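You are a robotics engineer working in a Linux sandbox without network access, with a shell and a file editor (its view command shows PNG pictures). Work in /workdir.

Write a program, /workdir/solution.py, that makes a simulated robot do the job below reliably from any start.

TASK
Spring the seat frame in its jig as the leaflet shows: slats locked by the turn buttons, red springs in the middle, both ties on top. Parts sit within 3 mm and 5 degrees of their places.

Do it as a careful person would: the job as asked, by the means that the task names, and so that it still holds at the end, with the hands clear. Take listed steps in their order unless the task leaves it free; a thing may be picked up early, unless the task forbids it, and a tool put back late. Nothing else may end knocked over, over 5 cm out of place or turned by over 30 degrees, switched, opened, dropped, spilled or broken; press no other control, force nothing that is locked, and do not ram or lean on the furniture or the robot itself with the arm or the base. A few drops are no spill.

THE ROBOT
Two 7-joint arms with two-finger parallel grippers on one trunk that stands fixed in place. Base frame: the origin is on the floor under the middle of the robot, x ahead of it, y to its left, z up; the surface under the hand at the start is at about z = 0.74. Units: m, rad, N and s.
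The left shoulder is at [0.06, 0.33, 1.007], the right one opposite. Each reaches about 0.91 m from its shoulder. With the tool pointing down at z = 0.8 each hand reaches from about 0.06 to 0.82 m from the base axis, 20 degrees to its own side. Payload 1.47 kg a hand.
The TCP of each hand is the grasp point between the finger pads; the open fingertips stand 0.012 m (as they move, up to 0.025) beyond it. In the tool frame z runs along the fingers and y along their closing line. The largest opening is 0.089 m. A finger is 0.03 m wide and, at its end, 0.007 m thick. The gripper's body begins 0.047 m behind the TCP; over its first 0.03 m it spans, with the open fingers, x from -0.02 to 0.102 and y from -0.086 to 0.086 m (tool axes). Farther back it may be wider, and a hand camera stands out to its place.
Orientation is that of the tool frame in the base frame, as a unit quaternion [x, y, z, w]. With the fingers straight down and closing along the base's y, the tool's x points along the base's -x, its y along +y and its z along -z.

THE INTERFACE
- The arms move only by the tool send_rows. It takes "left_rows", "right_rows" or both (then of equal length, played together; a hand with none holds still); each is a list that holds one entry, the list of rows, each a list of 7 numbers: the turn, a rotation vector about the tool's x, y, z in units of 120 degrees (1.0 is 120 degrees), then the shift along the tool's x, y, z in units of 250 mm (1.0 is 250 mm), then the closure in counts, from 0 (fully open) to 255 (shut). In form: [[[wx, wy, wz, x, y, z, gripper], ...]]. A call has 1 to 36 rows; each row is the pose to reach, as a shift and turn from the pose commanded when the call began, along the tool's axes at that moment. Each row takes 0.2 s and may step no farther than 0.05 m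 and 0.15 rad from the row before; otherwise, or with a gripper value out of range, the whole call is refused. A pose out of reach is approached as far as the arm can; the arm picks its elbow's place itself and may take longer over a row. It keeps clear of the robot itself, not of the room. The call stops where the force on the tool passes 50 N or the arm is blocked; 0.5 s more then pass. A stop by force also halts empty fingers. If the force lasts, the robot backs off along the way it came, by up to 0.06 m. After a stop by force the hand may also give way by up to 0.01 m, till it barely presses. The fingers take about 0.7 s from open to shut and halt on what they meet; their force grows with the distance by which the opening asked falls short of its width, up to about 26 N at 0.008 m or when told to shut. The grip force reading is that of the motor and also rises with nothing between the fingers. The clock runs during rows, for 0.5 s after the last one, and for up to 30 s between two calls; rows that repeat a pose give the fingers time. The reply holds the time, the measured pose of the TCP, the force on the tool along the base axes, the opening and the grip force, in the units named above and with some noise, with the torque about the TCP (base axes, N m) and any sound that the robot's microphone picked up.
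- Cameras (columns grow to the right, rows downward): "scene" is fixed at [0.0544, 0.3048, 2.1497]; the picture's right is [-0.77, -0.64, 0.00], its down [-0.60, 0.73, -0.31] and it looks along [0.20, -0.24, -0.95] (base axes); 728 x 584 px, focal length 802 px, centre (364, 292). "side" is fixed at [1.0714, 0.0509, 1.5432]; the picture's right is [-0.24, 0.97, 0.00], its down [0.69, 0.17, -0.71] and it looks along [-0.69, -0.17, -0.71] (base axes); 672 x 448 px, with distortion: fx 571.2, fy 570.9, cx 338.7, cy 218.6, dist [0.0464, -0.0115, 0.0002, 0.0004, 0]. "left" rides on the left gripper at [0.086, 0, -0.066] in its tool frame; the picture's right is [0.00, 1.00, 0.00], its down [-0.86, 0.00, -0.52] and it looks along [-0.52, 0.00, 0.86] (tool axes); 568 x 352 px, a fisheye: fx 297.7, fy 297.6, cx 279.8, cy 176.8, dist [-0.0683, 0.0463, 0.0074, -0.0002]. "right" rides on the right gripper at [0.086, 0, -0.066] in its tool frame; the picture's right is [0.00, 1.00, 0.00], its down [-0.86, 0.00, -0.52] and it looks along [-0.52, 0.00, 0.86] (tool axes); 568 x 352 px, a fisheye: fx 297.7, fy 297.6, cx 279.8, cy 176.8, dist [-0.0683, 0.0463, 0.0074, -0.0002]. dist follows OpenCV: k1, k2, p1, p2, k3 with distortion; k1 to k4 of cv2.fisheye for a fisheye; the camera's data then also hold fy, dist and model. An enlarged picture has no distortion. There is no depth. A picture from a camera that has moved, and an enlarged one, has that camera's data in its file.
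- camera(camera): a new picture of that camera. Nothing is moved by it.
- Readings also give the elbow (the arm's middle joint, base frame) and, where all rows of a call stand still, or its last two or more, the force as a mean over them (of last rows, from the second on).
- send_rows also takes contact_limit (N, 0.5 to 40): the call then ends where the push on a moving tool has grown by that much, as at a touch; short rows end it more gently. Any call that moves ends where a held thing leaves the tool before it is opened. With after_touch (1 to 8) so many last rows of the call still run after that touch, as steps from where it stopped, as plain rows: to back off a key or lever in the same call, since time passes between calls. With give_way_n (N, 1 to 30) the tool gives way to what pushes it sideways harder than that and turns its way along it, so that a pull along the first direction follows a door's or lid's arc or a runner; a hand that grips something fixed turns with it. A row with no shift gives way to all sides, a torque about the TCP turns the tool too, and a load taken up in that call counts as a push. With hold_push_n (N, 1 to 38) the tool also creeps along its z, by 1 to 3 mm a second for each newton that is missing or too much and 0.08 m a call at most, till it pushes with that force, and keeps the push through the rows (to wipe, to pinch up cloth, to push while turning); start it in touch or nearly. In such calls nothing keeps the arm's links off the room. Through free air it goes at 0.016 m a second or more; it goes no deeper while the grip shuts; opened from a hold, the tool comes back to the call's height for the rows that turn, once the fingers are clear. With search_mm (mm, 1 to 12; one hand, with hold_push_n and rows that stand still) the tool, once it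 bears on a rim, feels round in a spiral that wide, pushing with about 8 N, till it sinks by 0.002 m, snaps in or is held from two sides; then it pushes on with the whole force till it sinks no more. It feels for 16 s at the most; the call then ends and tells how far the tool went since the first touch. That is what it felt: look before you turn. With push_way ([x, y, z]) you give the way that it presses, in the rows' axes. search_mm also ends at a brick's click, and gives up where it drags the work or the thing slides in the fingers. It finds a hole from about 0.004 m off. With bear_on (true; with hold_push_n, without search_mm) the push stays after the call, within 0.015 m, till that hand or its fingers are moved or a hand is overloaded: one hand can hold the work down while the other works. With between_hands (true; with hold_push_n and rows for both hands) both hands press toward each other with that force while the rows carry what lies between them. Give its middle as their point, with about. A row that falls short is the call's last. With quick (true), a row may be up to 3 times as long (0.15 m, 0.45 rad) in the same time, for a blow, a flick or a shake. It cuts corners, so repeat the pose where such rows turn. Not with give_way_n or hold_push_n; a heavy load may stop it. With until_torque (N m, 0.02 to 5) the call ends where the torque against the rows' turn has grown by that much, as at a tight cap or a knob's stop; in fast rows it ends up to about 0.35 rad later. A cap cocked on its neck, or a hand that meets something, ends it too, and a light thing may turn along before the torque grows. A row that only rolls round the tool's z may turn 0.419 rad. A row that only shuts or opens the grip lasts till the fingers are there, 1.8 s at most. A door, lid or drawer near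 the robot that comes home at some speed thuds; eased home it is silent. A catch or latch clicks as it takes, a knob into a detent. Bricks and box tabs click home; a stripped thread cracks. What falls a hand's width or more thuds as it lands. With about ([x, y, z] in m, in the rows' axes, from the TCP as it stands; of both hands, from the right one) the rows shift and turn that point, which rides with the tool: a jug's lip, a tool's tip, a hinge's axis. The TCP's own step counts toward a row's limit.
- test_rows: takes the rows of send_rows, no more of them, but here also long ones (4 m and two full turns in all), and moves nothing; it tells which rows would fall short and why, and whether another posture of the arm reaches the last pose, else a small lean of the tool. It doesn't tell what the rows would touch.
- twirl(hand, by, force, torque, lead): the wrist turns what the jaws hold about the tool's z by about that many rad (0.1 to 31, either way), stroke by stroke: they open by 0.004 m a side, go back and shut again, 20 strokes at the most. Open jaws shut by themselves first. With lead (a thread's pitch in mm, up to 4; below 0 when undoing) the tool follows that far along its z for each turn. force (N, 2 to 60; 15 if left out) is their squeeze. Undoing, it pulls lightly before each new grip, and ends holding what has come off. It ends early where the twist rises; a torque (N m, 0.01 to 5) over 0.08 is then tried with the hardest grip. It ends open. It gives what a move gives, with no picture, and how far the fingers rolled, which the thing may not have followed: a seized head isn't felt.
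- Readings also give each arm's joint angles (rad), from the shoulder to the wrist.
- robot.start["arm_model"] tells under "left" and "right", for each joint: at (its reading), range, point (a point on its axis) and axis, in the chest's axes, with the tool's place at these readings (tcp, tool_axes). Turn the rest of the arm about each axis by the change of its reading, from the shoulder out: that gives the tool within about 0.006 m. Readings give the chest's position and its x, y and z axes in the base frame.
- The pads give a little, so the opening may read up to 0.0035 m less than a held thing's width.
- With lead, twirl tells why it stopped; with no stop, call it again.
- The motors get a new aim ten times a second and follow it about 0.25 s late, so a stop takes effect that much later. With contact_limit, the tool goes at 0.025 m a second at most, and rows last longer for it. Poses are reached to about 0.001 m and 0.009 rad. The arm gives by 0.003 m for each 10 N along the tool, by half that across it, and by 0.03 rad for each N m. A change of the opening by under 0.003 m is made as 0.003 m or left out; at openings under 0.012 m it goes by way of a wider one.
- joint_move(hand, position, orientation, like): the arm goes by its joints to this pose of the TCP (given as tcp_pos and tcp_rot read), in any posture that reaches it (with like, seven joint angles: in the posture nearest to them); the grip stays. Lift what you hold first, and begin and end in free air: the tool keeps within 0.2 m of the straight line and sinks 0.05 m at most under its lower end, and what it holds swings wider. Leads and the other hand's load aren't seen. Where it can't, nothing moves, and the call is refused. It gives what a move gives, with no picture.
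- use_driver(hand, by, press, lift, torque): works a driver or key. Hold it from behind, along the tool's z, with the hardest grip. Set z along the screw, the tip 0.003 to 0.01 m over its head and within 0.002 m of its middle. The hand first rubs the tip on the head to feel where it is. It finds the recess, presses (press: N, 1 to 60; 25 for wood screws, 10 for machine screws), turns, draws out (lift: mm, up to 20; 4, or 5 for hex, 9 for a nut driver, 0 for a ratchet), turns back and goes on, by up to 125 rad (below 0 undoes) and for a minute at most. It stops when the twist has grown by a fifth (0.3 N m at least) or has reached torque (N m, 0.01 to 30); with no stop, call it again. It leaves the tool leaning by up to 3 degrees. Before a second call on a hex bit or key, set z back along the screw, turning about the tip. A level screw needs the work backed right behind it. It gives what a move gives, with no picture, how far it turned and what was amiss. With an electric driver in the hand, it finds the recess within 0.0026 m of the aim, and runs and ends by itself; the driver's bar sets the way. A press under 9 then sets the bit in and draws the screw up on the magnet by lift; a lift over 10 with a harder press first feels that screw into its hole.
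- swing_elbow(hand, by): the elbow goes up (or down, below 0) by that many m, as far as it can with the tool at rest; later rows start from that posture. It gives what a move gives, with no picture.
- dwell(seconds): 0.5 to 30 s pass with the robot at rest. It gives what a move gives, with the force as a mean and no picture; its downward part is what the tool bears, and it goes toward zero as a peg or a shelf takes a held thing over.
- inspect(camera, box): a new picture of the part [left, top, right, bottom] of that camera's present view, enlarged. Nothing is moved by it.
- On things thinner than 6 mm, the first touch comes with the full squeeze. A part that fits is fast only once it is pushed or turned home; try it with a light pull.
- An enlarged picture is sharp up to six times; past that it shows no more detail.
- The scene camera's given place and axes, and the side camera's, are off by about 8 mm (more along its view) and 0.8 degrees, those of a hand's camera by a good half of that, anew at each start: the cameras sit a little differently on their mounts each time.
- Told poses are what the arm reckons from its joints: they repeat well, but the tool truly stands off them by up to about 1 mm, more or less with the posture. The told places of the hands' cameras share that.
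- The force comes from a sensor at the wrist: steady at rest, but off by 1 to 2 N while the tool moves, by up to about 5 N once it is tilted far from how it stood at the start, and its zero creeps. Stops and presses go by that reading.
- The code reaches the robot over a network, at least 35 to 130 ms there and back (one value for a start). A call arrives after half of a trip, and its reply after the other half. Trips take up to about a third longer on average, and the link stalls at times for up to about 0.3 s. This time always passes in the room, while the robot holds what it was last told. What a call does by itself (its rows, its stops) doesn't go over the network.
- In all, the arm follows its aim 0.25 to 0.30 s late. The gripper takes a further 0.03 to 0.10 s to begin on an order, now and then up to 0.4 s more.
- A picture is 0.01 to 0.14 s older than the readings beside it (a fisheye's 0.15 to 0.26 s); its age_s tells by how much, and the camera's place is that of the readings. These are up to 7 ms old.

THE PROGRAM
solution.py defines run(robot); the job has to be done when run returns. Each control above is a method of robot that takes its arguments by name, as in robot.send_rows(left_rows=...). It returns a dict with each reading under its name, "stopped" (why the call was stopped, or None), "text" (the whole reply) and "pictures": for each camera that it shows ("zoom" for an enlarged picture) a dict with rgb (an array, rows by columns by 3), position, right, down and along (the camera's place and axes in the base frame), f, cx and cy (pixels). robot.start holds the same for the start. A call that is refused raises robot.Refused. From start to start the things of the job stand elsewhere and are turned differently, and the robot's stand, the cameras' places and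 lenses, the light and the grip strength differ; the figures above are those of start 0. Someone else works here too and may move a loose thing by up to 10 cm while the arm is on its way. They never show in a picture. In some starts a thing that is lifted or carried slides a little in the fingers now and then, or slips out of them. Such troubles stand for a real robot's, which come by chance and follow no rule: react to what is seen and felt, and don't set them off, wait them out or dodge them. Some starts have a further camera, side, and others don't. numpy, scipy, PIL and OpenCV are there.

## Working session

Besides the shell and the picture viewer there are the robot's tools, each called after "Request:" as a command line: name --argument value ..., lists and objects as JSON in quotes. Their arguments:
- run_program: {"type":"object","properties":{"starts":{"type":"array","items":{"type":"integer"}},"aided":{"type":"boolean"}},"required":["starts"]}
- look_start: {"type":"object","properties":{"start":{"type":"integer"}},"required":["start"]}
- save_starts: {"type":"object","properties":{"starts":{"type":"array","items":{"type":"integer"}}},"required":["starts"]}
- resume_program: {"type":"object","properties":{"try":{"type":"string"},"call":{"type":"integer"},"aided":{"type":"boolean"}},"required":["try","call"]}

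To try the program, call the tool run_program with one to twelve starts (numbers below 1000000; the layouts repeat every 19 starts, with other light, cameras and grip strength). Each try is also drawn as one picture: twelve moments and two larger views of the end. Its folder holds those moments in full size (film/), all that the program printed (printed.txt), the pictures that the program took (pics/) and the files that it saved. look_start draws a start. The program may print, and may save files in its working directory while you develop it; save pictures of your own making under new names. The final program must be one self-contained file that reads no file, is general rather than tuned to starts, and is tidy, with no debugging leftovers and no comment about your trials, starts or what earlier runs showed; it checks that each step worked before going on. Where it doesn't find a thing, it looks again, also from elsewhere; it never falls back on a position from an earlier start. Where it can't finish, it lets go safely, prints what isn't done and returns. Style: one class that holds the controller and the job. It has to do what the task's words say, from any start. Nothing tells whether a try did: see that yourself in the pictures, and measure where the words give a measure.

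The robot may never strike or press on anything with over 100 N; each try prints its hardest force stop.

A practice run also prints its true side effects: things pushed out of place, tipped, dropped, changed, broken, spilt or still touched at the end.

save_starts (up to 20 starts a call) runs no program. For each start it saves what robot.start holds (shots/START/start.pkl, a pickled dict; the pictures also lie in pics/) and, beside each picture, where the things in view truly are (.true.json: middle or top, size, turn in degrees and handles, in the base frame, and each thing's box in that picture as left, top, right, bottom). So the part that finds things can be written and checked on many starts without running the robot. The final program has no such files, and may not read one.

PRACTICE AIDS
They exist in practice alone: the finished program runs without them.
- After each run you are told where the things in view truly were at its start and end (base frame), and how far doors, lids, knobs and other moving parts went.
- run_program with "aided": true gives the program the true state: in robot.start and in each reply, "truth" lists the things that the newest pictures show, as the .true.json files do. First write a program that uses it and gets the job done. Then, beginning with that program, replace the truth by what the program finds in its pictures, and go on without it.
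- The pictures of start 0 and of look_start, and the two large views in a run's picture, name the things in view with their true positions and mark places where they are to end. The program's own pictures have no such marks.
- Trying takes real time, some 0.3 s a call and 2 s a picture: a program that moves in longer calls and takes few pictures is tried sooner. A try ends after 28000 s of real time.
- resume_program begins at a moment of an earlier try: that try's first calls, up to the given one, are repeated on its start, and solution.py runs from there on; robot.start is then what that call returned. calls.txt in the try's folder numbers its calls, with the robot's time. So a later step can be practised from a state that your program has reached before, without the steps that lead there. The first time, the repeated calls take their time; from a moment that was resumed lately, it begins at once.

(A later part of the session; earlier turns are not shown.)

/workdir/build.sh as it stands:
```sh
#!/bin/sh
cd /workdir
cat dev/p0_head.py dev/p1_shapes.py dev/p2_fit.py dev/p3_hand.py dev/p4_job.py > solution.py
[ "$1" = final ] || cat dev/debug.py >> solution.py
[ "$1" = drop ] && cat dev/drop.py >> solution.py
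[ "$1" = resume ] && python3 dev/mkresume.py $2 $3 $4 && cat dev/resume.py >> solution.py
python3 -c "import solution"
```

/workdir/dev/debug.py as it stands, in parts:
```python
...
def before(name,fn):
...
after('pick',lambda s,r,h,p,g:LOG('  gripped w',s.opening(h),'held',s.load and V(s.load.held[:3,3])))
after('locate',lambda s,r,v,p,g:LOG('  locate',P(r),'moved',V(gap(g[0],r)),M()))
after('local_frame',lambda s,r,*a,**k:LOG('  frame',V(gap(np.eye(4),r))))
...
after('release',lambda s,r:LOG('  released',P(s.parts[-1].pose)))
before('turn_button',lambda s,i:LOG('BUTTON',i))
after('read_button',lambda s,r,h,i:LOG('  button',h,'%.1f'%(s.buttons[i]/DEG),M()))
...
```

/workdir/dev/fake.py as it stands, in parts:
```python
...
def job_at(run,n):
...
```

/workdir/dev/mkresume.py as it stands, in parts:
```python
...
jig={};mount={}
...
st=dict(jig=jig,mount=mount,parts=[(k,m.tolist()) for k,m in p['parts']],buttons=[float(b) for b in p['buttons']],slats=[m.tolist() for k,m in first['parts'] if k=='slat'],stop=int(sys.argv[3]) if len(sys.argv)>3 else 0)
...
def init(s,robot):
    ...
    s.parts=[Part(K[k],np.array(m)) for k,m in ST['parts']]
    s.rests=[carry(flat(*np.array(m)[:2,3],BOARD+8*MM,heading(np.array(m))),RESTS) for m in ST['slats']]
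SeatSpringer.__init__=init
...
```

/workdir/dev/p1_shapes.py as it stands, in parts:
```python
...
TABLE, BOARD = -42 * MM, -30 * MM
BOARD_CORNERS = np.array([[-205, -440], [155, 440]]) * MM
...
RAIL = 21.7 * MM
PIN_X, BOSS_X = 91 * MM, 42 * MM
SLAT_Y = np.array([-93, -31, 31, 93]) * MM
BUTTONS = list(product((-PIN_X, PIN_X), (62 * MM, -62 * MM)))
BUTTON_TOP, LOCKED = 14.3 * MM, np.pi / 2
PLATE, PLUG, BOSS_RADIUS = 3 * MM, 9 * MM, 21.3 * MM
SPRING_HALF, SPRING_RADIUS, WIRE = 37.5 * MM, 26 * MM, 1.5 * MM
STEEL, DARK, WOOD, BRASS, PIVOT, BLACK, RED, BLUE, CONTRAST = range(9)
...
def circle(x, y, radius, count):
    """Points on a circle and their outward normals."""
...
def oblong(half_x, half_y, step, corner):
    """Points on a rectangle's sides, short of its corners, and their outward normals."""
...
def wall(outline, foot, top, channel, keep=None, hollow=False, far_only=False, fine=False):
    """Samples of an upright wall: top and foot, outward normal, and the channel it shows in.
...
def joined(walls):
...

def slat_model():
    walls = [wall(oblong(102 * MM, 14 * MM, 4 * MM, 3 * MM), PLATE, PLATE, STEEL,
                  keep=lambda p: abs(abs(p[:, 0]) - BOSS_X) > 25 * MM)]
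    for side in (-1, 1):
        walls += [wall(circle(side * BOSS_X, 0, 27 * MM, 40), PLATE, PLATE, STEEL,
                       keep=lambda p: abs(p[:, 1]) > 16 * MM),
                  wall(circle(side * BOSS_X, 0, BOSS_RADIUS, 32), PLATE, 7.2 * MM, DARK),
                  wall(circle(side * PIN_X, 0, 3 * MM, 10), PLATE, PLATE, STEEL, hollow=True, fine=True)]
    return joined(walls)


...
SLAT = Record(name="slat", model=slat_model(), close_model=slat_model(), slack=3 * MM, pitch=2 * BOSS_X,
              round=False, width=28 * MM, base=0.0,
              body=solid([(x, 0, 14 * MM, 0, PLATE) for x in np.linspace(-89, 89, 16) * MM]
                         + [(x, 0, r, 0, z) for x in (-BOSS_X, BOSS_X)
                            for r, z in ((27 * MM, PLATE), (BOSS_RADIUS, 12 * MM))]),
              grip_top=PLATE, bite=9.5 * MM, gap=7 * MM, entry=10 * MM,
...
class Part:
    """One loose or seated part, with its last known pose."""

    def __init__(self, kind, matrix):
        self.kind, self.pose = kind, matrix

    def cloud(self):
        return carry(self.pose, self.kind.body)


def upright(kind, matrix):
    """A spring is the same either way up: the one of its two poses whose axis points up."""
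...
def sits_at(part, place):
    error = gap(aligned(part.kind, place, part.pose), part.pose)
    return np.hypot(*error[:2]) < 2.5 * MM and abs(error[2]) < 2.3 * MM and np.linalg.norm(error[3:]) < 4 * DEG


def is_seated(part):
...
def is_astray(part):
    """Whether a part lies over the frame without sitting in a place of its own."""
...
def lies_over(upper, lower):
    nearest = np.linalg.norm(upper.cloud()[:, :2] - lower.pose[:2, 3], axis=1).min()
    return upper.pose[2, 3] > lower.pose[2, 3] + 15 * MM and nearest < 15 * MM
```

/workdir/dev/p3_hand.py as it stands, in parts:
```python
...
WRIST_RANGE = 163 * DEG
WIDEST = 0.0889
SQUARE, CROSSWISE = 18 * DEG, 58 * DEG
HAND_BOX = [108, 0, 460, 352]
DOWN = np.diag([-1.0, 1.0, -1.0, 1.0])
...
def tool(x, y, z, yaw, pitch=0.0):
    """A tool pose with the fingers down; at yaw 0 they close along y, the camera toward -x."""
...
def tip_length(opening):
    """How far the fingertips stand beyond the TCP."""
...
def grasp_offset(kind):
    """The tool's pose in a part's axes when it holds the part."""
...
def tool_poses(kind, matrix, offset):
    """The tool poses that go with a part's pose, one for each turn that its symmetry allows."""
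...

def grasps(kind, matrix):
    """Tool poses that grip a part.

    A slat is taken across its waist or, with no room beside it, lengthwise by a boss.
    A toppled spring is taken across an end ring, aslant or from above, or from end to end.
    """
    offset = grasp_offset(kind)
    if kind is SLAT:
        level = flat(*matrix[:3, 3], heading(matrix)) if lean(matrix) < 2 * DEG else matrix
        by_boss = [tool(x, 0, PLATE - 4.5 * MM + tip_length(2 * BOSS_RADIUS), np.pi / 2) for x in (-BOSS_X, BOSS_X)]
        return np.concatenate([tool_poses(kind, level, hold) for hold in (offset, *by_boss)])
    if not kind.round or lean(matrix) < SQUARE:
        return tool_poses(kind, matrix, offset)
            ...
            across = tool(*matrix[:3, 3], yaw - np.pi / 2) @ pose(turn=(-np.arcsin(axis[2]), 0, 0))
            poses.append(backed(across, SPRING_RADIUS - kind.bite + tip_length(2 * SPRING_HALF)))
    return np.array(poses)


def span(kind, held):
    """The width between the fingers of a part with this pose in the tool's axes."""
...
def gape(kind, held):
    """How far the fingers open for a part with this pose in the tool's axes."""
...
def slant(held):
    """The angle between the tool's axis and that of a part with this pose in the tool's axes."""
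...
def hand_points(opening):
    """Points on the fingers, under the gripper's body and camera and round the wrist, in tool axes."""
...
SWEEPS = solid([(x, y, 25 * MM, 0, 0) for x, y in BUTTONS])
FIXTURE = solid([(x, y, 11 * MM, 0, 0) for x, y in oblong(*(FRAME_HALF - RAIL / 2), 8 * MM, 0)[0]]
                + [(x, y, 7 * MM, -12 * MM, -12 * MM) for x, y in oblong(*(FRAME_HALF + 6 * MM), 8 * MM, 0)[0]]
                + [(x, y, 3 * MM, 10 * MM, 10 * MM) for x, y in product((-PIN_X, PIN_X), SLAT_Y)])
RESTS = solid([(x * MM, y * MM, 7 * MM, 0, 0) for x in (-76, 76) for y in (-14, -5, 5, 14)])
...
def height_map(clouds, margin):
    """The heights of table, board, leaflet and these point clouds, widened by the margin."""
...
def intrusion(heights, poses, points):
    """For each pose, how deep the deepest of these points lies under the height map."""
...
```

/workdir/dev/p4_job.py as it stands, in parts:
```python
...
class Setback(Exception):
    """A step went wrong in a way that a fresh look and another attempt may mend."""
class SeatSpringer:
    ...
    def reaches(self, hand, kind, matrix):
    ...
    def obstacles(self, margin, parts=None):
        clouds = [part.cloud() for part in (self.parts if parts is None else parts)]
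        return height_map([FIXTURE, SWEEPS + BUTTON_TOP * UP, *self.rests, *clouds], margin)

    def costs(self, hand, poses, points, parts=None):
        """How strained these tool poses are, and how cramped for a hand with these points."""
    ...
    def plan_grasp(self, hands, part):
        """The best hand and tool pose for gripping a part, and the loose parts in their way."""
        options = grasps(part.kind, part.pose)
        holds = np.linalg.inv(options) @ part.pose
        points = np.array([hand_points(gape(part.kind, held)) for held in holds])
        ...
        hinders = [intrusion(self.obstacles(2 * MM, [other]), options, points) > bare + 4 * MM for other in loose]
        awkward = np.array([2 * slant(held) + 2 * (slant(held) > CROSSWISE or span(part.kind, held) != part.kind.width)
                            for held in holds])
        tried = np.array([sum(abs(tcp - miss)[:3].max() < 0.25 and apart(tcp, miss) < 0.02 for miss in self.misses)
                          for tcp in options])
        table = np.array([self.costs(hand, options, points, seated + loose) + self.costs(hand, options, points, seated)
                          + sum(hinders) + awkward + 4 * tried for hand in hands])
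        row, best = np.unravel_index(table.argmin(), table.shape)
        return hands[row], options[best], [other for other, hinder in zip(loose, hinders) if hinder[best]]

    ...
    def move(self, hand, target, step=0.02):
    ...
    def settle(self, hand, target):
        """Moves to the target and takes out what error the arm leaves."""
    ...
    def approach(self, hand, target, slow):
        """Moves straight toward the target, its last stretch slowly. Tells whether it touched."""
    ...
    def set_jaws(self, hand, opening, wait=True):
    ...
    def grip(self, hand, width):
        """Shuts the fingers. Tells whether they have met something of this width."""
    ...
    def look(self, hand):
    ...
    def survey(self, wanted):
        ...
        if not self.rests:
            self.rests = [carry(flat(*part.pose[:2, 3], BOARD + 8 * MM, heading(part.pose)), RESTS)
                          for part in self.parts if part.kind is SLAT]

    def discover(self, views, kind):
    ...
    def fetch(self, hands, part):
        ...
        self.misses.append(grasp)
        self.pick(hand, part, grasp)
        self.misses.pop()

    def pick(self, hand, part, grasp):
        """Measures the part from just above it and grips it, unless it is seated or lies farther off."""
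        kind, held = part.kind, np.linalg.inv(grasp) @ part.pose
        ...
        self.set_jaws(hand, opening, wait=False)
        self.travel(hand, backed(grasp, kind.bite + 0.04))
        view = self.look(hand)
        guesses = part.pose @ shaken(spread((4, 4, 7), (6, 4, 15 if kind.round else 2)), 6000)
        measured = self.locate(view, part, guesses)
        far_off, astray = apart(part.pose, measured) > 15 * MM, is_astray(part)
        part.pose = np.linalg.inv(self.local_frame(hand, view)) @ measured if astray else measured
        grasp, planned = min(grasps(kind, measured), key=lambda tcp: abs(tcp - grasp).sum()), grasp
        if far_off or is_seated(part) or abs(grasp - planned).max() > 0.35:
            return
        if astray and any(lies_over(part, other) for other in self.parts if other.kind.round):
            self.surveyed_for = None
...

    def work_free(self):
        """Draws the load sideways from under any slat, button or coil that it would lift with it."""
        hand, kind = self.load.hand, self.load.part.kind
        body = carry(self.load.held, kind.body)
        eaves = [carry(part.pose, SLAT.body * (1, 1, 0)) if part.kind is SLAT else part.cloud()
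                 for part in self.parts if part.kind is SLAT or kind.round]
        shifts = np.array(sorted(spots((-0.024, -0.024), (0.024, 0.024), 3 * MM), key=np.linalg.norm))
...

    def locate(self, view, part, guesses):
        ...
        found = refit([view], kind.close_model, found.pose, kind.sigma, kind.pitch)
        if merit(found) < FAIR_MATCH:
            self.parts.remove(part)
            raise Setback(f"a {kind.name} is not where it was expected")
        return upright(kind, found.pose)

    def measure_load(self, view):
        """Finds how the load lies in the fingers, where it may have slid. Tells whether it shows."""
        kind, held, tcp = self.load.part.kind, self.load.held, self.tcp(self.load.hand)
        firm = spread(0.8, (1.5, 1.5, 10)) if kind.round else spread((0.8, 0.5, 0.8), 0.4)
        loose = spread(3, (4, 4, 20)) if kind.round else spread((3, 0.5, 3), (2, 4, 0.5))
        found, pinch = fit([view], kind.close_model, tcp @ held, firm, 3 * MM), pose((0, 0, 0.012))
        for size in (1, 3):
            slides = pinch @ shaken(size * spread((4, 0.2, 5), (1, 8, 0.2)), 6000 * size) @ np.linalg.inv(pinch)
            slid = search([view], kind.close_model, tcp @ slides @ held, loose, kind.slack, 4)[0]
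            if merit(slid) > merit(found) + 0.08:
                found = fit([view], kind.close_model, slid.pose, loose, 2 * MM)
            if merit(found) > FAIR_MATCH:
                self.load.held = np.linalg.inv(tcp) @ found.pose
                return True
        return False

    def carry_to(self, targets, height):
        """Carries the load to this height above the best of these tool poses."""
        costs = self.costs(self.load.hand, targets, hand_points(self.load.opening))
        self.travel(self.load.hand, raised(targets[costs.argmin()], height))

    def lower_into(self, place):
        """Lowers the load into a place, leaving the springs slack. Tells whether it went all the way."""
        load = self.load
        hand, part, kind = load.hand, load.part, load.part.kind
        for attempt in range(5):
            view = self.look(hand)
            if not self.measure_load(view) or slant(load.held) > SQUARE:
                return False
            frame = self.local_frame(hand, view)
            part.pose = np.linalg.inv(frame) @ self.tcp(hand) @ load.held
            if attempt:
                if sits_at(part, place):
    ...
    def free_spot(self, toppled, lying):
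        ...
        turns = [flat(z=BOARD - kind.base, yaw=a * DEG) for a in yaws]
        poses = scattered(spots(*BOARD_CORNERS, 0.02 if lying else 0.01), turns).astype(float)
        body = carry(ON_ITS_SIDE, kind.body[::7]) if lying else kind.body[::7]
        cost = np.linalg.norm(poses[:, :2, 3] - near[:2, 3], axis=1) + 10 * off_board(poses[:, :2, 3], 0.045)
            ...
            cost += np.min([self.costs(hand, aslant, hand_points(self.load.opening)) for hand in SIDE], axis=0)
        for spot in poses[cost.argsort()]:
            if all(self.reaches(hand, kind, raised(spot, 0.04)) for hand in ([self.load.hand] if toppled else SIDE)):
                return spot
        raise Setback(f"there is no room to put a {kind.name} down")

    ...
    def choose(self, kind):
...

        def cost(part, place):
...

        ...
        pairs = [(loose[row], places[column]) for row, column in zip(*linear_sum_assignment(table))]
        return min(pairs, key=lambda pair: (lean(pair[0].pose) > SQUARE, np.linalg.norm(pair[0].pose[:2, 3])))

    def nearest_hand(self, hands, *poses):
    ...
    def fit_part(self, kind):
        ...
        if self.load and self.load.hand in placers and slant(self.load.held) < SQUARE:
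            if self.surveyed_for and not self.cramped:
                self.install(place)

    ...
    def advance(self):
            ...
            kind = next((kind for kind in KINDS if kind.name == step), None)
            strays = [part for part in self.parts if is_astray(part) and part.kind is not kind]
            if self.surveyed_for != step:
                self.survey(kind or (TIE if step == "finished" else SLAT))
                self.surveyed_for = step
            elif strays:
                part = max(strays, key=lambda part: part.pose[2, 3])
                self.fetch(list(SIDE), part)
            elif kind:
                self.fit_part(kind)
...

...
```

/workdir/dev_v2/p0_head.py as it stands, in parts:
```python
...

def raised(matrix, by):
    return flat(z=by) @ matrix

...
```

```bash
cd /workdir && ./build.sh resume 026_start10 700 2 && cat >> solution.py <<'E'
_follow=SeatSpringer.follow
def follow(s,hand,poses,**lim):
    for first in range(0,len(poses),24):
        batch=poses[first:first+24]
        steps=[gap(s.tcp(hand),t) for t in batch]
        rows=[[*(st[3:]/(120*DEG)).tolist(),*(st[:3]/0.25).tolist(),s.closure[hand]] for st in steps]
        r=s.robot._r.test_rows(**{hand+'_rows':[rows]})
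        LOG('TEST',len(rows),{k:v for k,v in r.items() if k!='pictures'})
        try: _follow(s,hand,batch,**lim)
        finally: LOG('  at',P(s.tcp(hand)),'want',P(batch[-1]),s.reading[hand+'_joint angles'],s.reading[hand+'_elbow'],s.reading['text'][:200])
SeatSpringer.follow=follow
E
```

```text
(no output)
```

Request:
resume_program --try "runs/026_start10" --call 700

```text
start 10: the program ran to its end; ended at 1491 s after 15 calls; force stops 0; side effects: none; picture: runs/027_start10/film.png
truly, at the start (base frame, m): steel spring slat middle [0.395, 0.185, 0.766], turned 0.0 degrees; steel spring slat middle [0.395, -0.045, 0.766], turned 0.0 degrees; steel spring slat middle [0.56, -0.155, 0.766], turned -90.0 degrees; steel spring slat middle [0.56, -0.235, 0.766], turned -90.0 degrees; blue coil spring middle [0.455, 0.295, 0.789], turned -90.0 degrees; blue coil spring middle [0.497, 0.38, 0.789], turned -50.0 degrees; red coil spring middle [0.415, 0.38, 0.789], turned -10.0 degrees; red coil spring middle [0.528, 0.295, 0.789], turned 30.0 degrees; red coil spring middle [0.601, 0.295, 0.789], turned 70.0 degrees; red coil spring middle [0.661, 0.38, 0.789], turned 110.0 degrees; blue coil spring middle [0.579, 0.38, 0.789], turned 150.0 degrees; blue coil spring middle [0.674, 0.295, 0.789], turned -170.0 degrees; spring tie middle [0.55, 0.466, 0.763], turned 0.0 degrees; spring tie middle [0.55, -0.32, 0.763], turned 0.0 degrees; front right turn button middle [0.474, 0.008, 0.791], turned to -0.0 degrees (shut 0.0, open 90.0); front left turn button middle [0.474, 0.132, 0.791], turned to -0.0 degrees (shut 0.0, open 90.0)
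truly, at the end (base frame, m): steel spring slat middle [0.566, 0.115, 0.795], turned 90.0 degrees; steel spring slat middle [0.403, -0.041, 0.758], turned 154.0 degrees; steel spring slat middle [0.571, 0.021, 0.788], turned 90.0 degrees; steel spring slat middle [0.566, -0.023, 0.793], turned -89.0 degrees; blue coil spring middle [0.525, -0.024, 0.829], turned -143.0 degrees; blue coil spring middle [0.532, 0.188, 0.793], turned -13.0 degrees; red coil spring middle [0.506, 0.063, 0.799], turned -2.0 degrees; red coil spring middle [0.401, -0.148, 0.779], turned 118.0 degrees; red coil spring middle [0.614, 0.082, 0.799], turned 53.0 degrees; red coil spring middle [0.455, -0.128, 0.781], turned -112.0 degrees; blue coil spring middle [0.625, 0.289, 0.789], turned 127.0 degrees; blue coil spring middle [0.715, 0.062, 0.772], turned -117.0 degrees; spring tie middle [0.55, 0.466, 0.763], turned 0.0 degrees; spring tie middle [0.55, -0.32, 0.763], turned 0.0 degrees
truly, parts that move: front right turn button turns from 0 (shut) to 90 (open) degrees: -0 at the start, -0 to 5.1 on the way, 0.1 at the end; front left turn button turns from 0 (shut) to 90 (open) degrees: -0 at the start, -0 to 1.1 on the way, -0 at the end; back left turn button turns from 0 (shut) to 90 (open) degrees: -0 at the start, -0 to -0 on the way, 0 at the end; yellow air stapler magazine slide slides from 0 (shut) to 110 (open) mm: 0 at the start, 0 to 0 on the way, 0 at the end; back right turn button turns from 0 (shut) to 90 (open) degrees: 0 at the start, 0 to 0.4 on the way, -0 at the end
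[12] Not done: 3 x slat, 4 x turn button, 4 x red spring, 4 x blue spring, 2 x tie
```

```bash
cd /workdir && ./build.sh && cat >> solution.py <<'E'
_follow=SeatSpringer.follow
def follow(s,hand,poses,**lim):
    for first in range(0,len(poses),8):
        batch=poses[first:first+8]
        steps=[gap(s.tcp(hand),t) for t in batch]
        rows=[[*(st[3:]/(120*DEG)).tolist(),*(st[:3]/0.25).tolist(),s.closure[hand]] for st in steps]
        r=s.robot._r.test_rows(**{hand+'_rows':[rows]})
        LOG('TEST',len(rows),{k:v for k,v in r.items() if k!='pictures'})
        try: _follow(s,hand,batch,**lim)
        finally: LOG('  at',P(s.tcp(hand)),'want',P(batch[-1]),s.reading[hand+'_joint angles'],s.reading[hand+'_elbow'],'str %.3f'%np.linalg.norm(s.arm(hand,batch[-1])))
def exp(s):
    s.find_frame()
    SeatSpringer.follow=follow
    m=flat(0.1684,0.1339,-0.0149,121.5*DEG)
    S=[[0,0,0]]
    m=np.array(MAT)
    p=Part(BLUE_SPRING,m); s.parts=[p]
    hand,g,_=s.plan_grasp(['right'],p)
    LOG(hand,P(g),g[:3,2],s.strain(hand,g))
    s.engage(hand)
    try: s.travel(hand,backed(g,0.058))
    except Setback as e: LOG(e)
    s.robot.camera(camera='scene')
    try: s.park(hand)
    except Setback as e: LOG(e)
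SeatSpringer.run=exp
E
python3 - <<'E' >> /workdir/solution.py
import pickle
S=pickle.load(open('/workdir/runs/026_start10/shots.pkl','rb'))
p=[p for p in S if p['n']>=706][0]
print('MAT=',[m for k,m in p['parts'] if abs(m[0,3]-0.1684)<0.002][0].tolist())
E
python3 - <<'E'
import sys; sys.path.insert(0,'/workdir/dev')
from fake import *
j=job_at('026_start10',700)
S=pickle.load(open('/workdir/runs/026_start10/shots.pkl','rb'))
p=[p for p in S if p['n']>=706][0]
m=[m for k,m in p['parts'] if abs(m[0,3]-0.1684)<0.002][0]
part=Part(BLUE_SPRING,m); j.parts.append(part)
print(m.round(2))
for g in grasps(BLUE_SPRING,m):
    print(g[:3,2].round(2),[(round(j.strain(h,g),2),round(j.wrist_angle(h,g)/DEG),round(np.linalg.norm(j.arm(h,g)),3)) for h in SIDE])
print(j.plan_grasp(list(SIDE),part)[:2])
E
```

```text
[[-0.19 -0.82 -0.53  0.17]
 [ 0.31  0.47 -0.83  0.13]
 [ 0.93 -0.32  0.17 -0.01]
 [ 0.    0.    0.    1.  ]]
[ 0.38  0.59 -0.71] [(0.0, 88, np.float64(0.637)), (0.0, -24, np.float64(0.65))]
[ 0.  0. -1.] [(0.0, 71, np.float64(0.674)), (np.float64(11.44), -18, np.float64(0.826))]
[ 0.  0. -1.] [(0.0, -109, np.float64(0.674)), (np.float64(11.54), 162, np.float64(0.826))]
[-0.09 -0.14 -0.99] [(0.0, -25, np.float64(0.707)), (np.float64(19.49), 74, np.float64(0.906))]
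[-0.38 -0.59 -0.71] [(np.float64(12.32), -127, np.float64(0.802)), (np.float64(44.3), 166, np.float64(1.078))]
[ 0.  0. -1.] [(0.0, -114, np.float64(0.7)), (np.float64(18.32), 163, np.float64(0.893))]
[ 0.  0. -1.] [(0.0, 66, np.float64(0.7)), (np.float64(18.12), -17, np.float64(0.893))]
[-0.09 -0.14 -0.99] [(np.float64(0.06), 155, np.float64(0.707)), (np.float64(19.49), -106, np.float64(0.906))]
('right', array([[ 0.38,  0.84,  0.38,  0.15],
       [ 0.59, -0.54,  0.59,  0.1 ],
       [ 0.71,  0.  , -0.71, -0.  ],
       [ 0.  ,  0.  ,  0.  ,  1.  ]]))
```

Request:
run_program --starts '[10]'

```text
start 10: the program ran to its end; ended at 32 s after 22 calls; force stops 0; side effects: none; picture: runs/028_start10/film.png
truly, at the start (base frame, m): steel spring slat middle [0.395, 0.185, 0.766], turned 0.0 degrees; steel spring slat middle [0.395, -0.045, 0.766], turned 0.0 degrees; steel spring slat middle [0.56, -0.155, 0.766], turned -90.0 degrees; steel spring slat middle [0.56, -0.235, 0.766], turned -90.0 degrees; blue coil spring middle [0.455, 0.295, 0.789], turned -90.0 degrees; blue coil spring middle [0.497, 0.38, 0.789], turned -50.0 degrees; red coil spring middle [0.415, 0.38, 0.789], turned -10.0 degrees; red coil spring middle [0.528, 0.295, 0.789], turned 30.0 degrees; red coil spring middle [0.601, 0.295, 0.789], turned 70.0 degrees; red coil spring middle [0.661, 0.38, 0.789], turned 110.0 degrees; blue coil spring middle [0.579, 0.38, 0.789], turned 150.0 degrees; blue coil spring middle [0.674, 0.295, 0.789], turned -170.0 degrees; spring tie middle [0.55, 0.466, 0.763], turned 0.0 degrees; spring tie middle [0.55, -0.32, 0.763], turned 0.0 degrees; front right turn button middle [0.474, 0.008, 0.791], turned to -0.0 degrees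 (shut 0.0, open 90.0); front left turn button middle [0.474, 0.132, 0.791], turned to -0.0 degrees (shut 0.0, open 90.0)
truly, at the end (base frame, m): steel spring slat middle [0.395, 0.185, 0.766], turned 0.0 degrees; steel spring slat middle [0.395, -0.045, 0.766], turned 0.0 degrees; steel spring slat middle [0.56, -0.155, 0.766], turned -90.0 degrees; steel spring slat middle [0.56, -0.235, 0.766], turned -90.0 degrees; blue coil spring middle [0.455, 0.295, 0.789], turned -90.0 degrees; blue coil spring middle [0.497, 0.38, 0.789], turned -50.0 degrees; red coil spring middle [0.415, 0.38, 0.789], turned -10.0 degrees; red coil spring middle [0.528, 0.295, 0.789], turned 30.0 degrees; red coil spring middle [0.601, 0.295, 0.789], turned 70.0 degrees; red coil spring middle [0.661, 0.38, 0.789], turned 110.0 degrees; blue coil spring middle [0.579, 0.38, 0.789], turned 150.0 degrees; blue coil spring middle [0.674, 0.295, 0.789], turned -170.0 degrees; spring tie middle [0.55, 0.466, 0.763], turned 0.0 degrees; spring tie middle [0.55, -0.32, 0.763], turned 0.0 degrees
truly, parts that move: front right turn button turns from 0 (shut) to 90 (open) degrees: -0 at the start, -0 to -0 on the way, -0 at the end; front left turn button turns from 0 (shut) to 90 (open) degrees: -0 at the start, -0 to -0 on the way, -0 at the end; back right turn button turns from 0 (shut) to 90 (open) degrees: -0 at the start, -0 to -0 on the way, -0 at the end; back left turn button turns from 0 (shut) to 90 (open) degrees: -0 at the start, -0 to -0 on the way, -0 at the end
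```

```bash
cd /workdir && cut -c1-330 runs/028_start10/log.txt
```

```text
[4 8s] frame (570.7 80.8 766.5 y0.3 t1.4) 0.98 0.98 seen 0.79
[4 8s] right (147.0 100.7 -5.0 y57.2 t135.0) [ 0.3833159   0.59419603 -0.70710678] 0.0
[4 8s] TEST 8 {'stopped': None, 'text': 'every row is in reach', 'every row is in reach': ''}
[5 13s]   at (-229.4 -477.6 219.0 y16.2 t167.1) want (-230.2 -478.0 218.3 y16.3 t166.9) [-0.728, -0.873, 0.307, 2.649, 0.422, 1.206, -0.922] [-0.073, -0.1901, 1.2338] str 0.348
[5 13s] TEST 8 {'stopped': None, 'text': 'every row is in reach', 'every row is in reach': ''}
[6 16s]   at (-65.9 -225.5 128.3 y35.5 t151.9) want (-65.4 -225.3 127.8 y35.3 t152.1) [-0.524, -0.166, 0.939, 2.496, 0.721, 0.333, -0.822] [0.0659, -0.2839, 1.3011] str 0.388
[6 16s] TEST 8 {'stopped': None, 'text': 'every row is in reach', 'every row is in reach': ''}
[7 18s]   at (103.6 33.1 84.5 y54.4 t137.0) want (103.2 33.3 84.6 y54.7 t136.9) [0.143, 0.859, 0.559, 1.56, -0.239, 0.14, -0.342] [0.3041, -0.2659, 1.1651] str 0.592
[7 18s] TEST 4 {'stopped': None, 'text': 'every row is in reach', 'every row is in reach': ''}
[8 20s]   at (124.8 65.8 36.7 y57.4 t134.8) want (124.7 66.2 36.1 y57.2 t135.0) [0.215, 1.079, 0.56, 1.339, -0.265, 0.124, -0.422] [0.3269, -0.2429, 1.106] str 0.623
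[9 20s] TEST 8 {'stopped': None, 'text': 'every row is in reach', 'every row is in reach': ''}
[10 23s]   at (17.9 -99.0 85.2 y44.9 t144.6) want (17.4 -99.1 85.2 y44.9 t144.5) [-0.07, 0.429, 0.574, 2.162, -0.164, 0.031, -0.232] [0.2239, -0.313, 1.2549] str 0.472
[10 23s] TEST 8 {'stopped': None, 'text': 'every row is in reach', 'every row is in reach': ''}
[11 26s]   at (-147.7 -351.8 174.5 y25.8 t159.7) want (-147.3 -352.1 173.6 y25.9 t159.5) [-0.595, -0.712, 0.654, 2.66, 0.757, 0.876, -0.895] [-0.055, -0.2138, 1.2561] str 0.343
[11 26s] TEST 8 {'stopped': None, 'text': 'every row is in reach', 'every row is in reach': ''}
[12 29s]   at (-311.3 -605.3 263.0 y7.1 t174.4) want (-311.8 -604.8 264.1 y6.9 t174.4) [-1.005, -0.749, 0.119, 2.452, 0.168, 1.386, -1.07] [-0.021, -0.1901, 1.2569] str 0.402
[12 29s] TEST 4 {'stopped': None, 'text': 'every row is in reach', 'every row is in reach': ''}
[13 31s]   at (-374.0 -699.3 297.7 y-0.4 t179.7) want (-373.5 -699.5 298.0 y-0.3 t180.0) [-1.134, -0.529, 0.007, 2.208, 0.007, 1.464, -1.126] [0.0169, -0.2369, 1.2859] str 0.467
[14 32s] cpu 2
```

```bash
cd /workdir && ./build.sh && cat >> solution.py <<'E'
_follow=SeatSpringer.follow
def follow(s,hand,poses,**lim):
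    batch=poses[::len(poses)//36+1]
    steps=[gap(s.tcp(hand),t) for t in batch]
    rows=[[*(st[3:]/(120*DEG)).tolist(),*(st[:3]/0.25).tolist(),s.closure[hand]] for st in steps]
    r=s.robot._r.test_rows(**{hand+'_rows':[rows]})
    LOG('TEST',len(rows),r['text'])
    try: _follow(s,hand,poses,**lim)
    finally: LOG('  at',P(s.tcp(hand)),'want',P(poses[-1]),V(gap(s.tcp(hand),poses[-1])),s.reading[hand+'_joint angles'],s.reading[hand+'_elbow'],s.reading['text'][:100])
def exp(s):
    s.find_frame()
    SeatSpringer.follow=follow
    K={k.name:k for k in KINDS}
    s.jig={k:np.array(JIG) for k in s.jig}
    s.parts=[Part(K[k],np.array(m)) for k,m in PARTS]
    p=[q for q in s.parts if abs(q.pose[0,3]-0.1684)<0.002][0]
    hand,g,_=s.plan_grasp(['right'],p)
    LOG(hand,P(g),g[:3,2],s.strain(hand,g))
    s.engage(hand)
    try: s.travel(hand,backed(g,0.058))
    except Setback as e: LOG(e)
    s.robot.camera(camera='scene')
    try: s.park(hand)
    except Setback as e: LOG(e)
SeatSpringer.run=exp
E
python3 - <<'E' >> /workdir/solution.py
import pickle
S=pickle.load(open('/workdir/runs/026_start10/shots.pkl','rb'))
p=[p for p in S if p['n']>=706][0]
print('PARTS=',[(k,m.tolist()) for k,m in p['parts']])
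print('JIG=',[q for q in S if q['cam']=='right'][-1]['jig'].tolist())
E
python3 - <<'E'
import pickle
S=pickle.load(open('/workdir/runs/026_start10/shots.pkl','rb'))
for n in (700,706):
    r=[p for p in S if p['n']>=n][0]['reading']; print(r['right_joint angles'],r['right_tcp_pos'],r['right_elbow'])
E
ls runs/026_start10/film
```

```text
[-1.065, -0.532, -0.042, 2.21, -0.023, 1.463, -1.101] [0.2, -0.6201, 1.0794] [0.0079, -0.241, 1.286]
[-1.082, -0.531, -0.028, 2.21, -0.014, 1.463, -1.11] [0.1998, -0.62, 1.0794] [0.01, -0.24, 1.2861]
00_0s.png
01_44s.png
02_112s.png
03_205s.png
04_331s.png
05_483s.png
06_748s.png
07_974s.png
08_1202s.png
09_1483s.png
10_1735s.png
11_2039s.png
```

Request:
run_program --starts '[10]'

```text
start 10: the program ran to its end; ended at 27 s after 12 calls; force stops 0; side effects: none; picture: runs/029_start10/film.png
truly, at the start (base frame, m): steel spring slat middle [0.395, 0.185, 0.766], turned 0.0 degrees; steel spring slat middle [0.395, -0.045, 0.766], turned 0.0 degrees; steel spring slat middle [0.56, -0.155, 0.766], turned -90.0 degrees; steel spring slat middle [0.56, -0.235, 0.766], turned -90.0 degrees; blue coil spring middle [0.455, 0.295, 0.789], turned -90.0 degrees; blue coil spring middle [0.497, 0.38, 0.789], turned -50.0 degrees; red coil spring middle [0.415, 0.38, 0.789], turned -10.0 degrees; red coil spring middle [0.528, 0.295, 0.789], turned 30.0 degrees; red coil spring middle [0.601, 0.295, 0.789], turned 70.0 degrees; red coil spring middle [0.661, 0.38, 0.789], turned 110.0 degrees; blue coil spring middle [0.579, 0.38, 0.789], turned 150.0 degrees; blue coil spring middle [0.674, 0.295, 0.789], turned -170.0 degrees; spring tie middle [0.55, 0.466, 0.763], turned 0.0 degrees; spring tie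 middle [0.55, -0.32, 0.763], turned 0.0 degrees; front right turn button middle [0.474, 0.008, 0.791], turned to -0.0 degrees (shut 0.0, open 90.0); front left turn button middle [0.474, 0.132, 0.791], turned to -0.0 degrees (shut 0.0, open 90.0)
truly, at the end (base frame, m): steel spring slat middle [0.395, 0.185, 0.766], turned 0.0 degrees; steel spring slat middle [0.395, -0.045, 0.766], turned 0.0 degrees; steel spring slat middle [0.56, -0.155, 0.766], turned -90.0 degrees; steel spring slat middle [0.56, -0.235, 0.766], turned -90.0 degrees; blue coil spring middle [0.455, 0.295, 0.789], turned -90.0 degrees; blue coil spring middle [0.497, 0.38, 0.789], turned -50.0 degrees; red coil spring middle [0.415, 0.38, 0.789], turned -10.0 degrees; red coil spring middle [0.528, 0.295, 0.789], turned 30.0 degrees; red coil spring middle [0.601, 0.295, 0.789], turned 70.0 degrees; red coil spring middle [0.661, 0.38, 0.789], turned 110.0 degrees; blue coil spring middle [0.579, 0.38, 0.789], turned 150.0 degrees; blue coil spring middle [0.674, 0.295, 0.789], turned -170.0 degrees; spring tie middle [0.55, 0.466, 0.763], turned 0.0 degrees; spring tie middle [0.55, -0.32, 0.763], turned 0.0 degrees
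truly, parts that move: front right turn button turns from 0 (shut) to 90 (open) degrees: -0 at the start, -0 to -0 on the way, -0 at the end; front left turn button turns from 0 (shut) to 90 (open) degrees: -0 at the start, -0 to -0 on the way, -0 at the end; back left turn button turns from 0 (shut) to 90 (open) degrees: -0 at the start, -0 to -0 on the way, -0 at the end; back right turn button turns from 0 (shut) to 90 (open) degrees: -0 at the start, -0 to -0 on the way, -0 at the end
```

```bash
cd /workdir && cut -c1-600 runs/029_start10/log.txt
```

```text
[4 8s] frame (570.7 80.8 766.6 y0.3 t1.4) 0.98 0.98 seen 0.79
[4 8s] right (147.0 100.7 -5.0 y57.2 t135.0) [ 0.3833159   0.59419603 -0.70710678] 0.0
[4 8s] TEST 28 every row is in reach
[6 17s]   at (124.5 65.9 35.8 y57.0 t134.9) want (124.7 66.2 36.1 y57.2 t135.0) [0.5 -0.0 0.1 1.5 -2.5 -2.2] [0.195, 1.038, 0.555, 1.414, -0.201, 0.093, -0.471] [0.325, -0.2491, 1.1171] t: 17.8
left_tcp_pos: [0.2, 0.6199, 1.0797]
left_tcp_rot: [1.0, 0.0, 0.001, 0.001]
left_contact_forc
[7 17s] TEST 28 every row is in reach
[9 25s]   at (-366.8 -688.8 298.3 y-0.4 t179.8) want (-366.3 -689.5 298.0 y-0.2 t180.0) [0.5 0.7 0.3 4.0 0.0 -4.0] [-1.1, -0.536, -0.016, 2.211, -0.01, 1.463, -1.108] [0.0121, -0.2369, 1.2862] t: 25.6
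left_tcp_pos: [0.2001, 0.6199, 1.0797]
left_tcp_rot: [1.0, 0.0, 0.001, 0.001]
left_contact_f
[10 26s] cpu 2
```

```bash
cd /workdir && rm -rf dev_v3 && cp -r dev dev_v3 && python3 - <<'E'
import sys; sys.path.insert(0,'/workdir/dev')
from sub import sub
# ---- shapes
sub('p1_shapes.py','''PIN_X, BOSS_X = 91 * MM, 42 * MM
''','''PIN_X, BOSS_X, END_X = 91 * MM, 42 * MM, 84 * MM
''')
sub('p1_shapes.py','''def slat_model():
    walls = [wall(oblong(102 * MM, 14 * MM, 4 * MM, 3 * MM), PLATE, PLATE, STEEL,
                  keep=lambda p: abs(abs(p[:, 0]) - BOSS_X) > 25 * MM)]
    for side in (-1, 1):
        walls += [wall(circle(side * BOSS_X, 0, 27 * MM, 40), PLATE, PLATE, STEEL,
                       keep=lambda p: abs(p[:, 1]) > 16 * MM),
                  wall(circle(side * BOSS_X, 0, BOSS_RADIUS, 32), PLATE, 7.2 * MM, DARK),
''','''def boss_model():
    return joined([wall(circle(x, 0, BOSS_RADIUS, 32), PLATE, 7.2 * MM, DARK) for x in (-BOSS_X, BOSS_X)])


def slat_model():
    walls = [boss_model(), wall(oblong(102 * MM, 14 * MM, 4 * MM, 3 * MM), PLATE, PLATE, STEEL,
                                keep=lambda p: abs(abs(p[:, 0]) - BOSS_X) > 25 * MM)]
    for side in (-1, 1):
        walls += [wall(circle(side * BOSS_X, 0, 27 * MM, 40), PLATE, PLATE, STEEL,
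                       keep=lambda p: abs(p[:, 1]) > 16 * MM),
''')
sub('p1_shapes.py','''    """One loose or seated part, with its last known pose."""

    def __init__(self, kind, matrix):
        self.kind, self.pose = kind, matrix
''','''    """One loose or seated part, with its last known pose.

    A capsized slat lies on its bosses; its pose is that of an upright one with the same outline.
    """

    def __init__(self, kind, matrix):
        self.kind, self.pose, self.capsized = kind, matrix, False
''')
sub('p1_shapes.py','''    return np.hypot(*error[:2]) < 2.5 * MM and abs(error[2]) < 2.3 * MM and np.linalg.norm(error[3:]) < 4 * DEG
''','''    return (np.hypot(*error[:2]) < 2.5 * MM and abs(error[2]) < 2.3 * MM and np.linalg.norm(error[3:]) < 4 * DEG
            and not part.capsized)
''')
# ---- hand
sub('p3_hand.py','''def grasps(kind, matrix):
    """Tool poses that grip a part.

    A slat is taken across its waist or, with no room beside it, lengthwise by a boss.
    A toppled spring is taken across an end ring, aslant or from above, or from end to end.
    """
    offset = grasp_offset(kind)
    if kind is SLAT:
        level = flat(*matrix[:3, 3], heading(matrix)) if lean(matrix) < 2 * DEG else matrix
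        by_boss = [tool(x, 0, PLATE - 4.5 * MM + tip_length(2 * BOSS_RADIUS), np.pi / 2) for x in (-BOSS_X, BOSS_X)]
        return np.concatenate([tool_poses(kind, level, hold) for hold in (offset, *by_boss)])
''','''def grasps(kind, matrix, capsized=False):
    """Tool poses that grip a part.

    A slat is taken across its waist or, with no room beside it, lengthwise by a boss; a
    capsized one by an end, which leaves its waist to the other hand. A toppled spring is
    taken across an end ring, aslant or from above, or from end to end.
    """
    offset = grasp_offset(kind)
    if kind is SLAT:
        level = flat(*matrix[:3, 3], heading(matrix)) if lean(matrix) < 2 * DEG else matrix
        by_boss = [tool(x, 0, PLATE - 4.5 * MM + tip_length(2 * BOSS_RADIUS), np.pi / 2) for x in (-BOSS_X, BOSS_X)]
        holds = [offset, flat(-END_X) @ offset] if capsized else [offset, *by_boss]
        return np.concatenate([tool_poses(kind, level, hold) for hold in holds])
''')
sub('p3_hand.py','''            poses.append(backed(across, SPRING_RADIUS - kind.bite + tip_length(2 * SPRING_HALF)))
    return np.array(poses)
''','''            depth = SPRING_RADIUS - kind.bite + tip_length(2 * SPRING_HALF)
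            poses += [backed(across @ pose(turn=(0, pitch, 0)), depth) for pitch in (0, 30 * DEG, -30 * DEG)]
    return np.array(poses)


def by_an_end(held):
    """Whether a slat with this pose in the tool's axes is held by one of its ends."""
    return held[0, 3] < -END_X / 2
''')
# ---- job
sub('p4_job.py','''        clouds = [part.cloud() for part in (self.parts if parts is None else parts)]
        return height_map([FIXTURE, SWEEPS + BUTTON_TOP * UP, *self.rests, *clouds], margin)
''','''        clouds = [part.cloud() for part in (self.parts if parts is None else parts)]
        rests = [carry(rest, RESTS) for rest in self.rests]
        return height_map([FIXTURE, SWEEPS + BUTTON_TOP * UP, *rests, *clouds], margin)
''')
sub('p4_job.py','''            self.rests = [carry(flat(*part.pose[:2, 3], BOARD + 8 * MM, heading(part.pose)), RESTS)
                          for part in self.parts if part.kind is SLAT]
''','''            self.rests = [flat(*part.pose[:2, 3], BOARD + 8 * MM, heading(part.pose))
                          for part in self.parts if part.kind is SLAT]
''')
sub('p4_job.py','''        options = grasps(part.kind, part.pose)
''','''        options = grasps(part.kind, part.pose, part.capsized)
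''')
sub('p4_job.py','''        awkward = np.array([2 * slant(held) + 2 * (slant(held) > CROSSWISE or span(part.kind, held) != part.kind.width)
                            for held in holds])
''','''        barred = intrusion(self.obstacles(0, seated), backed(options, part.kind.bite + HOVER), points) > 10 * MM
        awkward = np.array([2 * slant(held) + 2 * (slant(held) > CROSSWISE or span(part.kind, held) != part.kind.width)
                            + 6 * (part.capsized and not by_an_end(held)) for held in holds])
''')
sub('p4_job.py','''                          + sum(hinders) + awkward + 4 * tried for hand in hands])
        row, best = np.unravel_index(table.argmin(), table.shape)
''','''                          + sum(hinders) + awkward + 4 * tried + 100 * barred for hand in hands])
        row, best = np.unravel_index(table.argmin(), table.shape)
        if barred[best]:
            raise Setback(f"a {part.kind.name} lies where no hand can get at it")
''')
sub('p3_hand.py','''WIDEST = 0.0889
''','''WIDEST = 0.0889
HOVER = 0.04
''')
sub('p4_job.py','''        self.pick(hand, part, grasp)
        self.misses.pop()
''','''        self.pick(hand, part, grasp)
        self.misses.pop()
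        if self.load and part.capsized and by_an_end(self.load.held):
            self.turn_over()
''')
sub('p4_job.py','''        self.travel(hand, backed(grasp, kind.bite + 0.04))
''','''        self.travel(hand, backed(grasp, kind.bite + HOVER))
''')
sub('p4_job.py','''        measured = self.locate(view, part, guesses)
        far_off, astray = apart(part.pose, measured) > 15 * MM, is_astray(part)
        part.pose = np.linalg.inv(self.local_frame(hand, view)) @ measured if astray else measured
        grasp, planned = min(grasps(kind, measured), key=lambda tcp: abs(tcp - grasp).sum()), grasp
        if far_off or is_seated(part) or abs(grasp - planned).max() > 0.35:
            return
''','''        was_capsized = part.capsized
        measured = self.locate(view, part, guesses)
        surprise, astray = apart(part.pose, measured) > 15 * MM or part.capsized != was_capsized, is_astray(part)
        part.pose = np.linalg.inv(self.local_frame(hand, view)) @ measured if astray else measured
        grasp, planned = nearest(grasps(kind, measured, part.capsized), grasp), grasp
        if surprise or is_seated(part) or abs(grasp - planned).max() > 0.35:
            return
''')
sub('p0_head.py','''def raised(matrix, by):
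''','''def nearest(poses, matrix):
    return min(poses, key=lambda other: abs(other - matrix).sum())


def raised(matrix, by):
''')
sub('p1_shapes.py','''    nearest = np.linalg.norm(upper.cloud()[:, :2] - lower.pose[:2, 3], axis=1).min()
    return upper.pose[2, 3] > lower.pose[2, 3] + 15 * MM and nearest < 15 * MM
''','''    distance = np.linalg.norm(upper.cloud()[:, :2] - lower.pose[:2, 3], axis=1).min()
    return upper.pose[2, 3] > lower.pose[2, 3] + 15 * MM and distance < 15 * MM
''')
sub('p4_job.py','''        if merit(found) < FAIR_MATCH:
            self.parts.remove(part)
            raise Setback(f"a {kind.name} is not where it was expected")
        return upright(kind, found.pose)
''','''        if merit(found) < FAIR_MATCH:
            self.parts = [other for other in self.parts if other is not part]
            raise Setback(f"a {kind.name} is not where it was expected")
        part.capsized = kind is SLAT and fit([view], boss_model(), found.pose, spread(0.5, 0.5), MM).match < 0.2
        return upright(kind, found.pose)

    def turn_over(self):
        """Lets a capsized slat hang from the hand, for the other hand to take it by its other face."""
        load, giver = self.load, self.load.hand
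        (taker,) = SIDE.keys() - {giver}

        def facing(hand, back, pitch):
            height = 1.04 if hand == giver else 1.04 - END_X
            return np.linalg.inv(self.jig[hand]) @ tool(0.45, SIDE[hand] * back, height, SIDE[hand] * np.pi / 2, pitch)

        self.travel(giver, facing(giver, 0.1, 0))
        self.parked.discard(taker)
        self.set_jaws(taker, load.opening, wait=False)
        self.travel(taker, facing(taker, 0.2, 0))
        try:
            self.move(giver, facing(giver, 0, np.pi / 2))
            self.move(taker, facing(taker, 0.085, np.pi / 2))
            seen_as = Part(SLAT, np.linalg.inv(self.jig[taker]) @ self.jig[giver] @ self.tcp(giver) @ load.held)
            guesses = seen_as.pose @ pose((0, 0, PLATE), (np.pi, 0, 0)) @ shaken(spread((4, 4, 8), (3, 6, 2)), 6000)
            measured = self.locate(self.look(taker), seen_as, guesses)
            grasp = nearest(tool_poses(SLAT, measured, grasp_offset(SLAT)), self.tcp(taker))
            self.settle(taker, backed(grasp, 0.025))
            if seen_as.capsized or self.approach(taker, grasp, 0.012) or not self.grip(taker, SLAT.width):
                raise Setback("a slat could not be passed from hand to hand")
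            self.load = Record(hand=taker, part=seen_as, held=np.linalg.inv(grasp) @ measured, opening=load.opening)
        finally:
            empty, full = (giver, taker) if self.load and self.load.hand == taker else (taker, giver)
            self.set_jaws(empty, load.opening)
            self.move(empty, facing(empty, 0.2, 0))
            self.move(full, facing(full, 0.1, 0))
        self.engage(taker)
''')
sub('p4_job.py','''        poses = scattered(spots(*BOARD_CORNERS, 0.02 if lying else 0.01), turns).astype(float)
''','''        poses = np.array([*scattered(spots(*BOARD_CORNERS, 0.02 if lying else 0.01), turns),
                          *(self.rests if kind is SLAT else [])], float)
''')
sub('p4_job.py','''        for spot in poses[cost.argsort()]:
            if all(self.reaches(hand, kind, raised(spot, 0.04)) for hand in ([self.load.hand] if toppled else SIDE)):
                return spot
''','''        for hands, spot in product([SIDE] * (not toppled) + [[self.load.hand]], poses[cost.argsort()]):
            if all(self.reaches(hand, kind, raised(spot, 0.04)) for hand in hands):
                return spot
''')
sub('p4_job.py','''        hand, kind = self.load.hand, self.load.part.kind
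        toppled = kind.round and slant(self.load.held) > SQUARE
''','''        hand, kind = self.load.hand, self.load.part.kind
        self.engage(hand)
        toppled = kind.round and slant(self.load.held) > SQUARE
''')
sub('p4_job.py','''        return min(pairs, key=lambda pair: (lean(pair[0].pose) > SQUARE, np.linalg.norm(pair[0].pose[:2, 3])))
''','''        return min(pairs, key=lambda pair: (not is_astray(pair[0]), lean(pair[0].pose) > SQUARE,
                                            np.linalg.norm(pair[0].pose[:2, 3])))
''')
sub('p4_job.py','''            if self.surveyed_for and not self.cramped:
''','''            if self.surveyed_for and not self.cramped and not self.load.part.capsized:
''')
sub('p4_job.py','''            strays = [part for part in self.parts if is_astray(part) and part.kind is not kind]
''','''            strays = [part for part in self.parts if is_astray(part)]
''')
sub('p4_job.py','''            elif strays:
                part = max(strays, key=lambda part: part.pose[2, 3])
                self.fetch(list(SIDE), part)
''','''            elif len(strays) > 1 or any(part.kind is not kind for part in strays):
                self.fetch(list(SIDE), max(strays, key=lambda part: part.pose[2, 3]))
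''')
sub('mkresume.py','''s.rests=[carry(flat(*np.array(m)[:2,3],BOARD+8*MM,heading(np.array(m))),RESTS) for m in ST['slats']]''','''s.rests=[flat(*np.array(m)[:2,3],BOARD+8*MM,heading(np.array(m))) for m in ST['slats']]''')
sub('debug.py',"before('turn_button'","before('turn_over',lambda s:LOG('TURNOVER'))\nafter('turn_over',lambda s,r:LOG('  turned',V(s.load.held[:3,3])))\nbefore('turn_button'")
sub('debug.py',"LOG('  locate',P(r),","LOG('  locate'+' CAPSIZED'*p.capsized,P(r),")
E
./build.sh resume 026_start16 86 5 && python3 - <<'E'
import sys; sys.path.insert(0,'/workdir/dev')
from fake import *
j=job_at('026_start10',700)
S=pickle.load(open('/workdir/runs/026_start10/shots.pkl','rb'))
p=[p for p in S if p['n']>=706][0]
m=[m for k,m in p['parts'] if abs(m[0,3]-0.1684)<0.002][0]
part=Part(BLUE_SPRING,m); j.parts.append(part)
seated=[q for q in j.parts if is_seated(q)]
for g in grasps(BLUE_SPRING,m):
    pts=hand_points(gape(BLUE_SPRING,np.linalg.inv(g)@m))
    print(g[:3,2].round(2),[round(j.strain(h,g),2) for h in SIDE],(1e3*intrusion(j.obstacles(0,seated),np.array([g,backed(g,0.058)]),pts)).round())
print(j.plan_grasp(list(SIDE),part)[:2])
E
```

```text
[ 0.38  0.59 -0.71] [0.0, 0.0] [67. 26.]
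[ 0.  0. -1.] [0.0, np.float64(11.44)] [124.  66.]
[ 0.  0. -1.] [0.0, np.float64(11.54)] [ 47. -11.]
[-0.09 -0.14 -0.99] [0.0, np.float64(19.49)] [178. 131.]
[ 0.34 -0.39 -0.85] [0.0, np.float64(15.31)] [ 71. -13.]
[-0.5   0.15 -0.85] [np.float64(16.8), np.float64(26.54)] [259. 209.]
[-0.38 -0.59 -0.71] [np.float64(12.32), np.float64(44.3)] [186. 183.]
[ 0.  0. -1.] [0.0, np.float64(18.32)] [125.  67.]
[ 0.  0. -1.] [0.0, np.float64(18.12)] [201. 143.]
[-0.09 -0.14 -0.99] [np.float64(0.06), np.float64(19.49)] [61. 14.]
[-0.5   0.15 -0.85] [np.float64(16.88), np.float64(26.54)] [138. 138.]
[ 0.34 -0.39 -0.85] [np.float64(0.04), np.float64(15.31)] [ 46. -38.]
('left', array([[-0.54, -0.84,  0.  ,  0.15],
       [-0.84,  0.54,  0.  ,  0.1 ],
       [ 0.  ,  0.  , -1.  , -0.  ],
       [ 0.  ,  0.  ,  0.  ,  1.  ]]))
```

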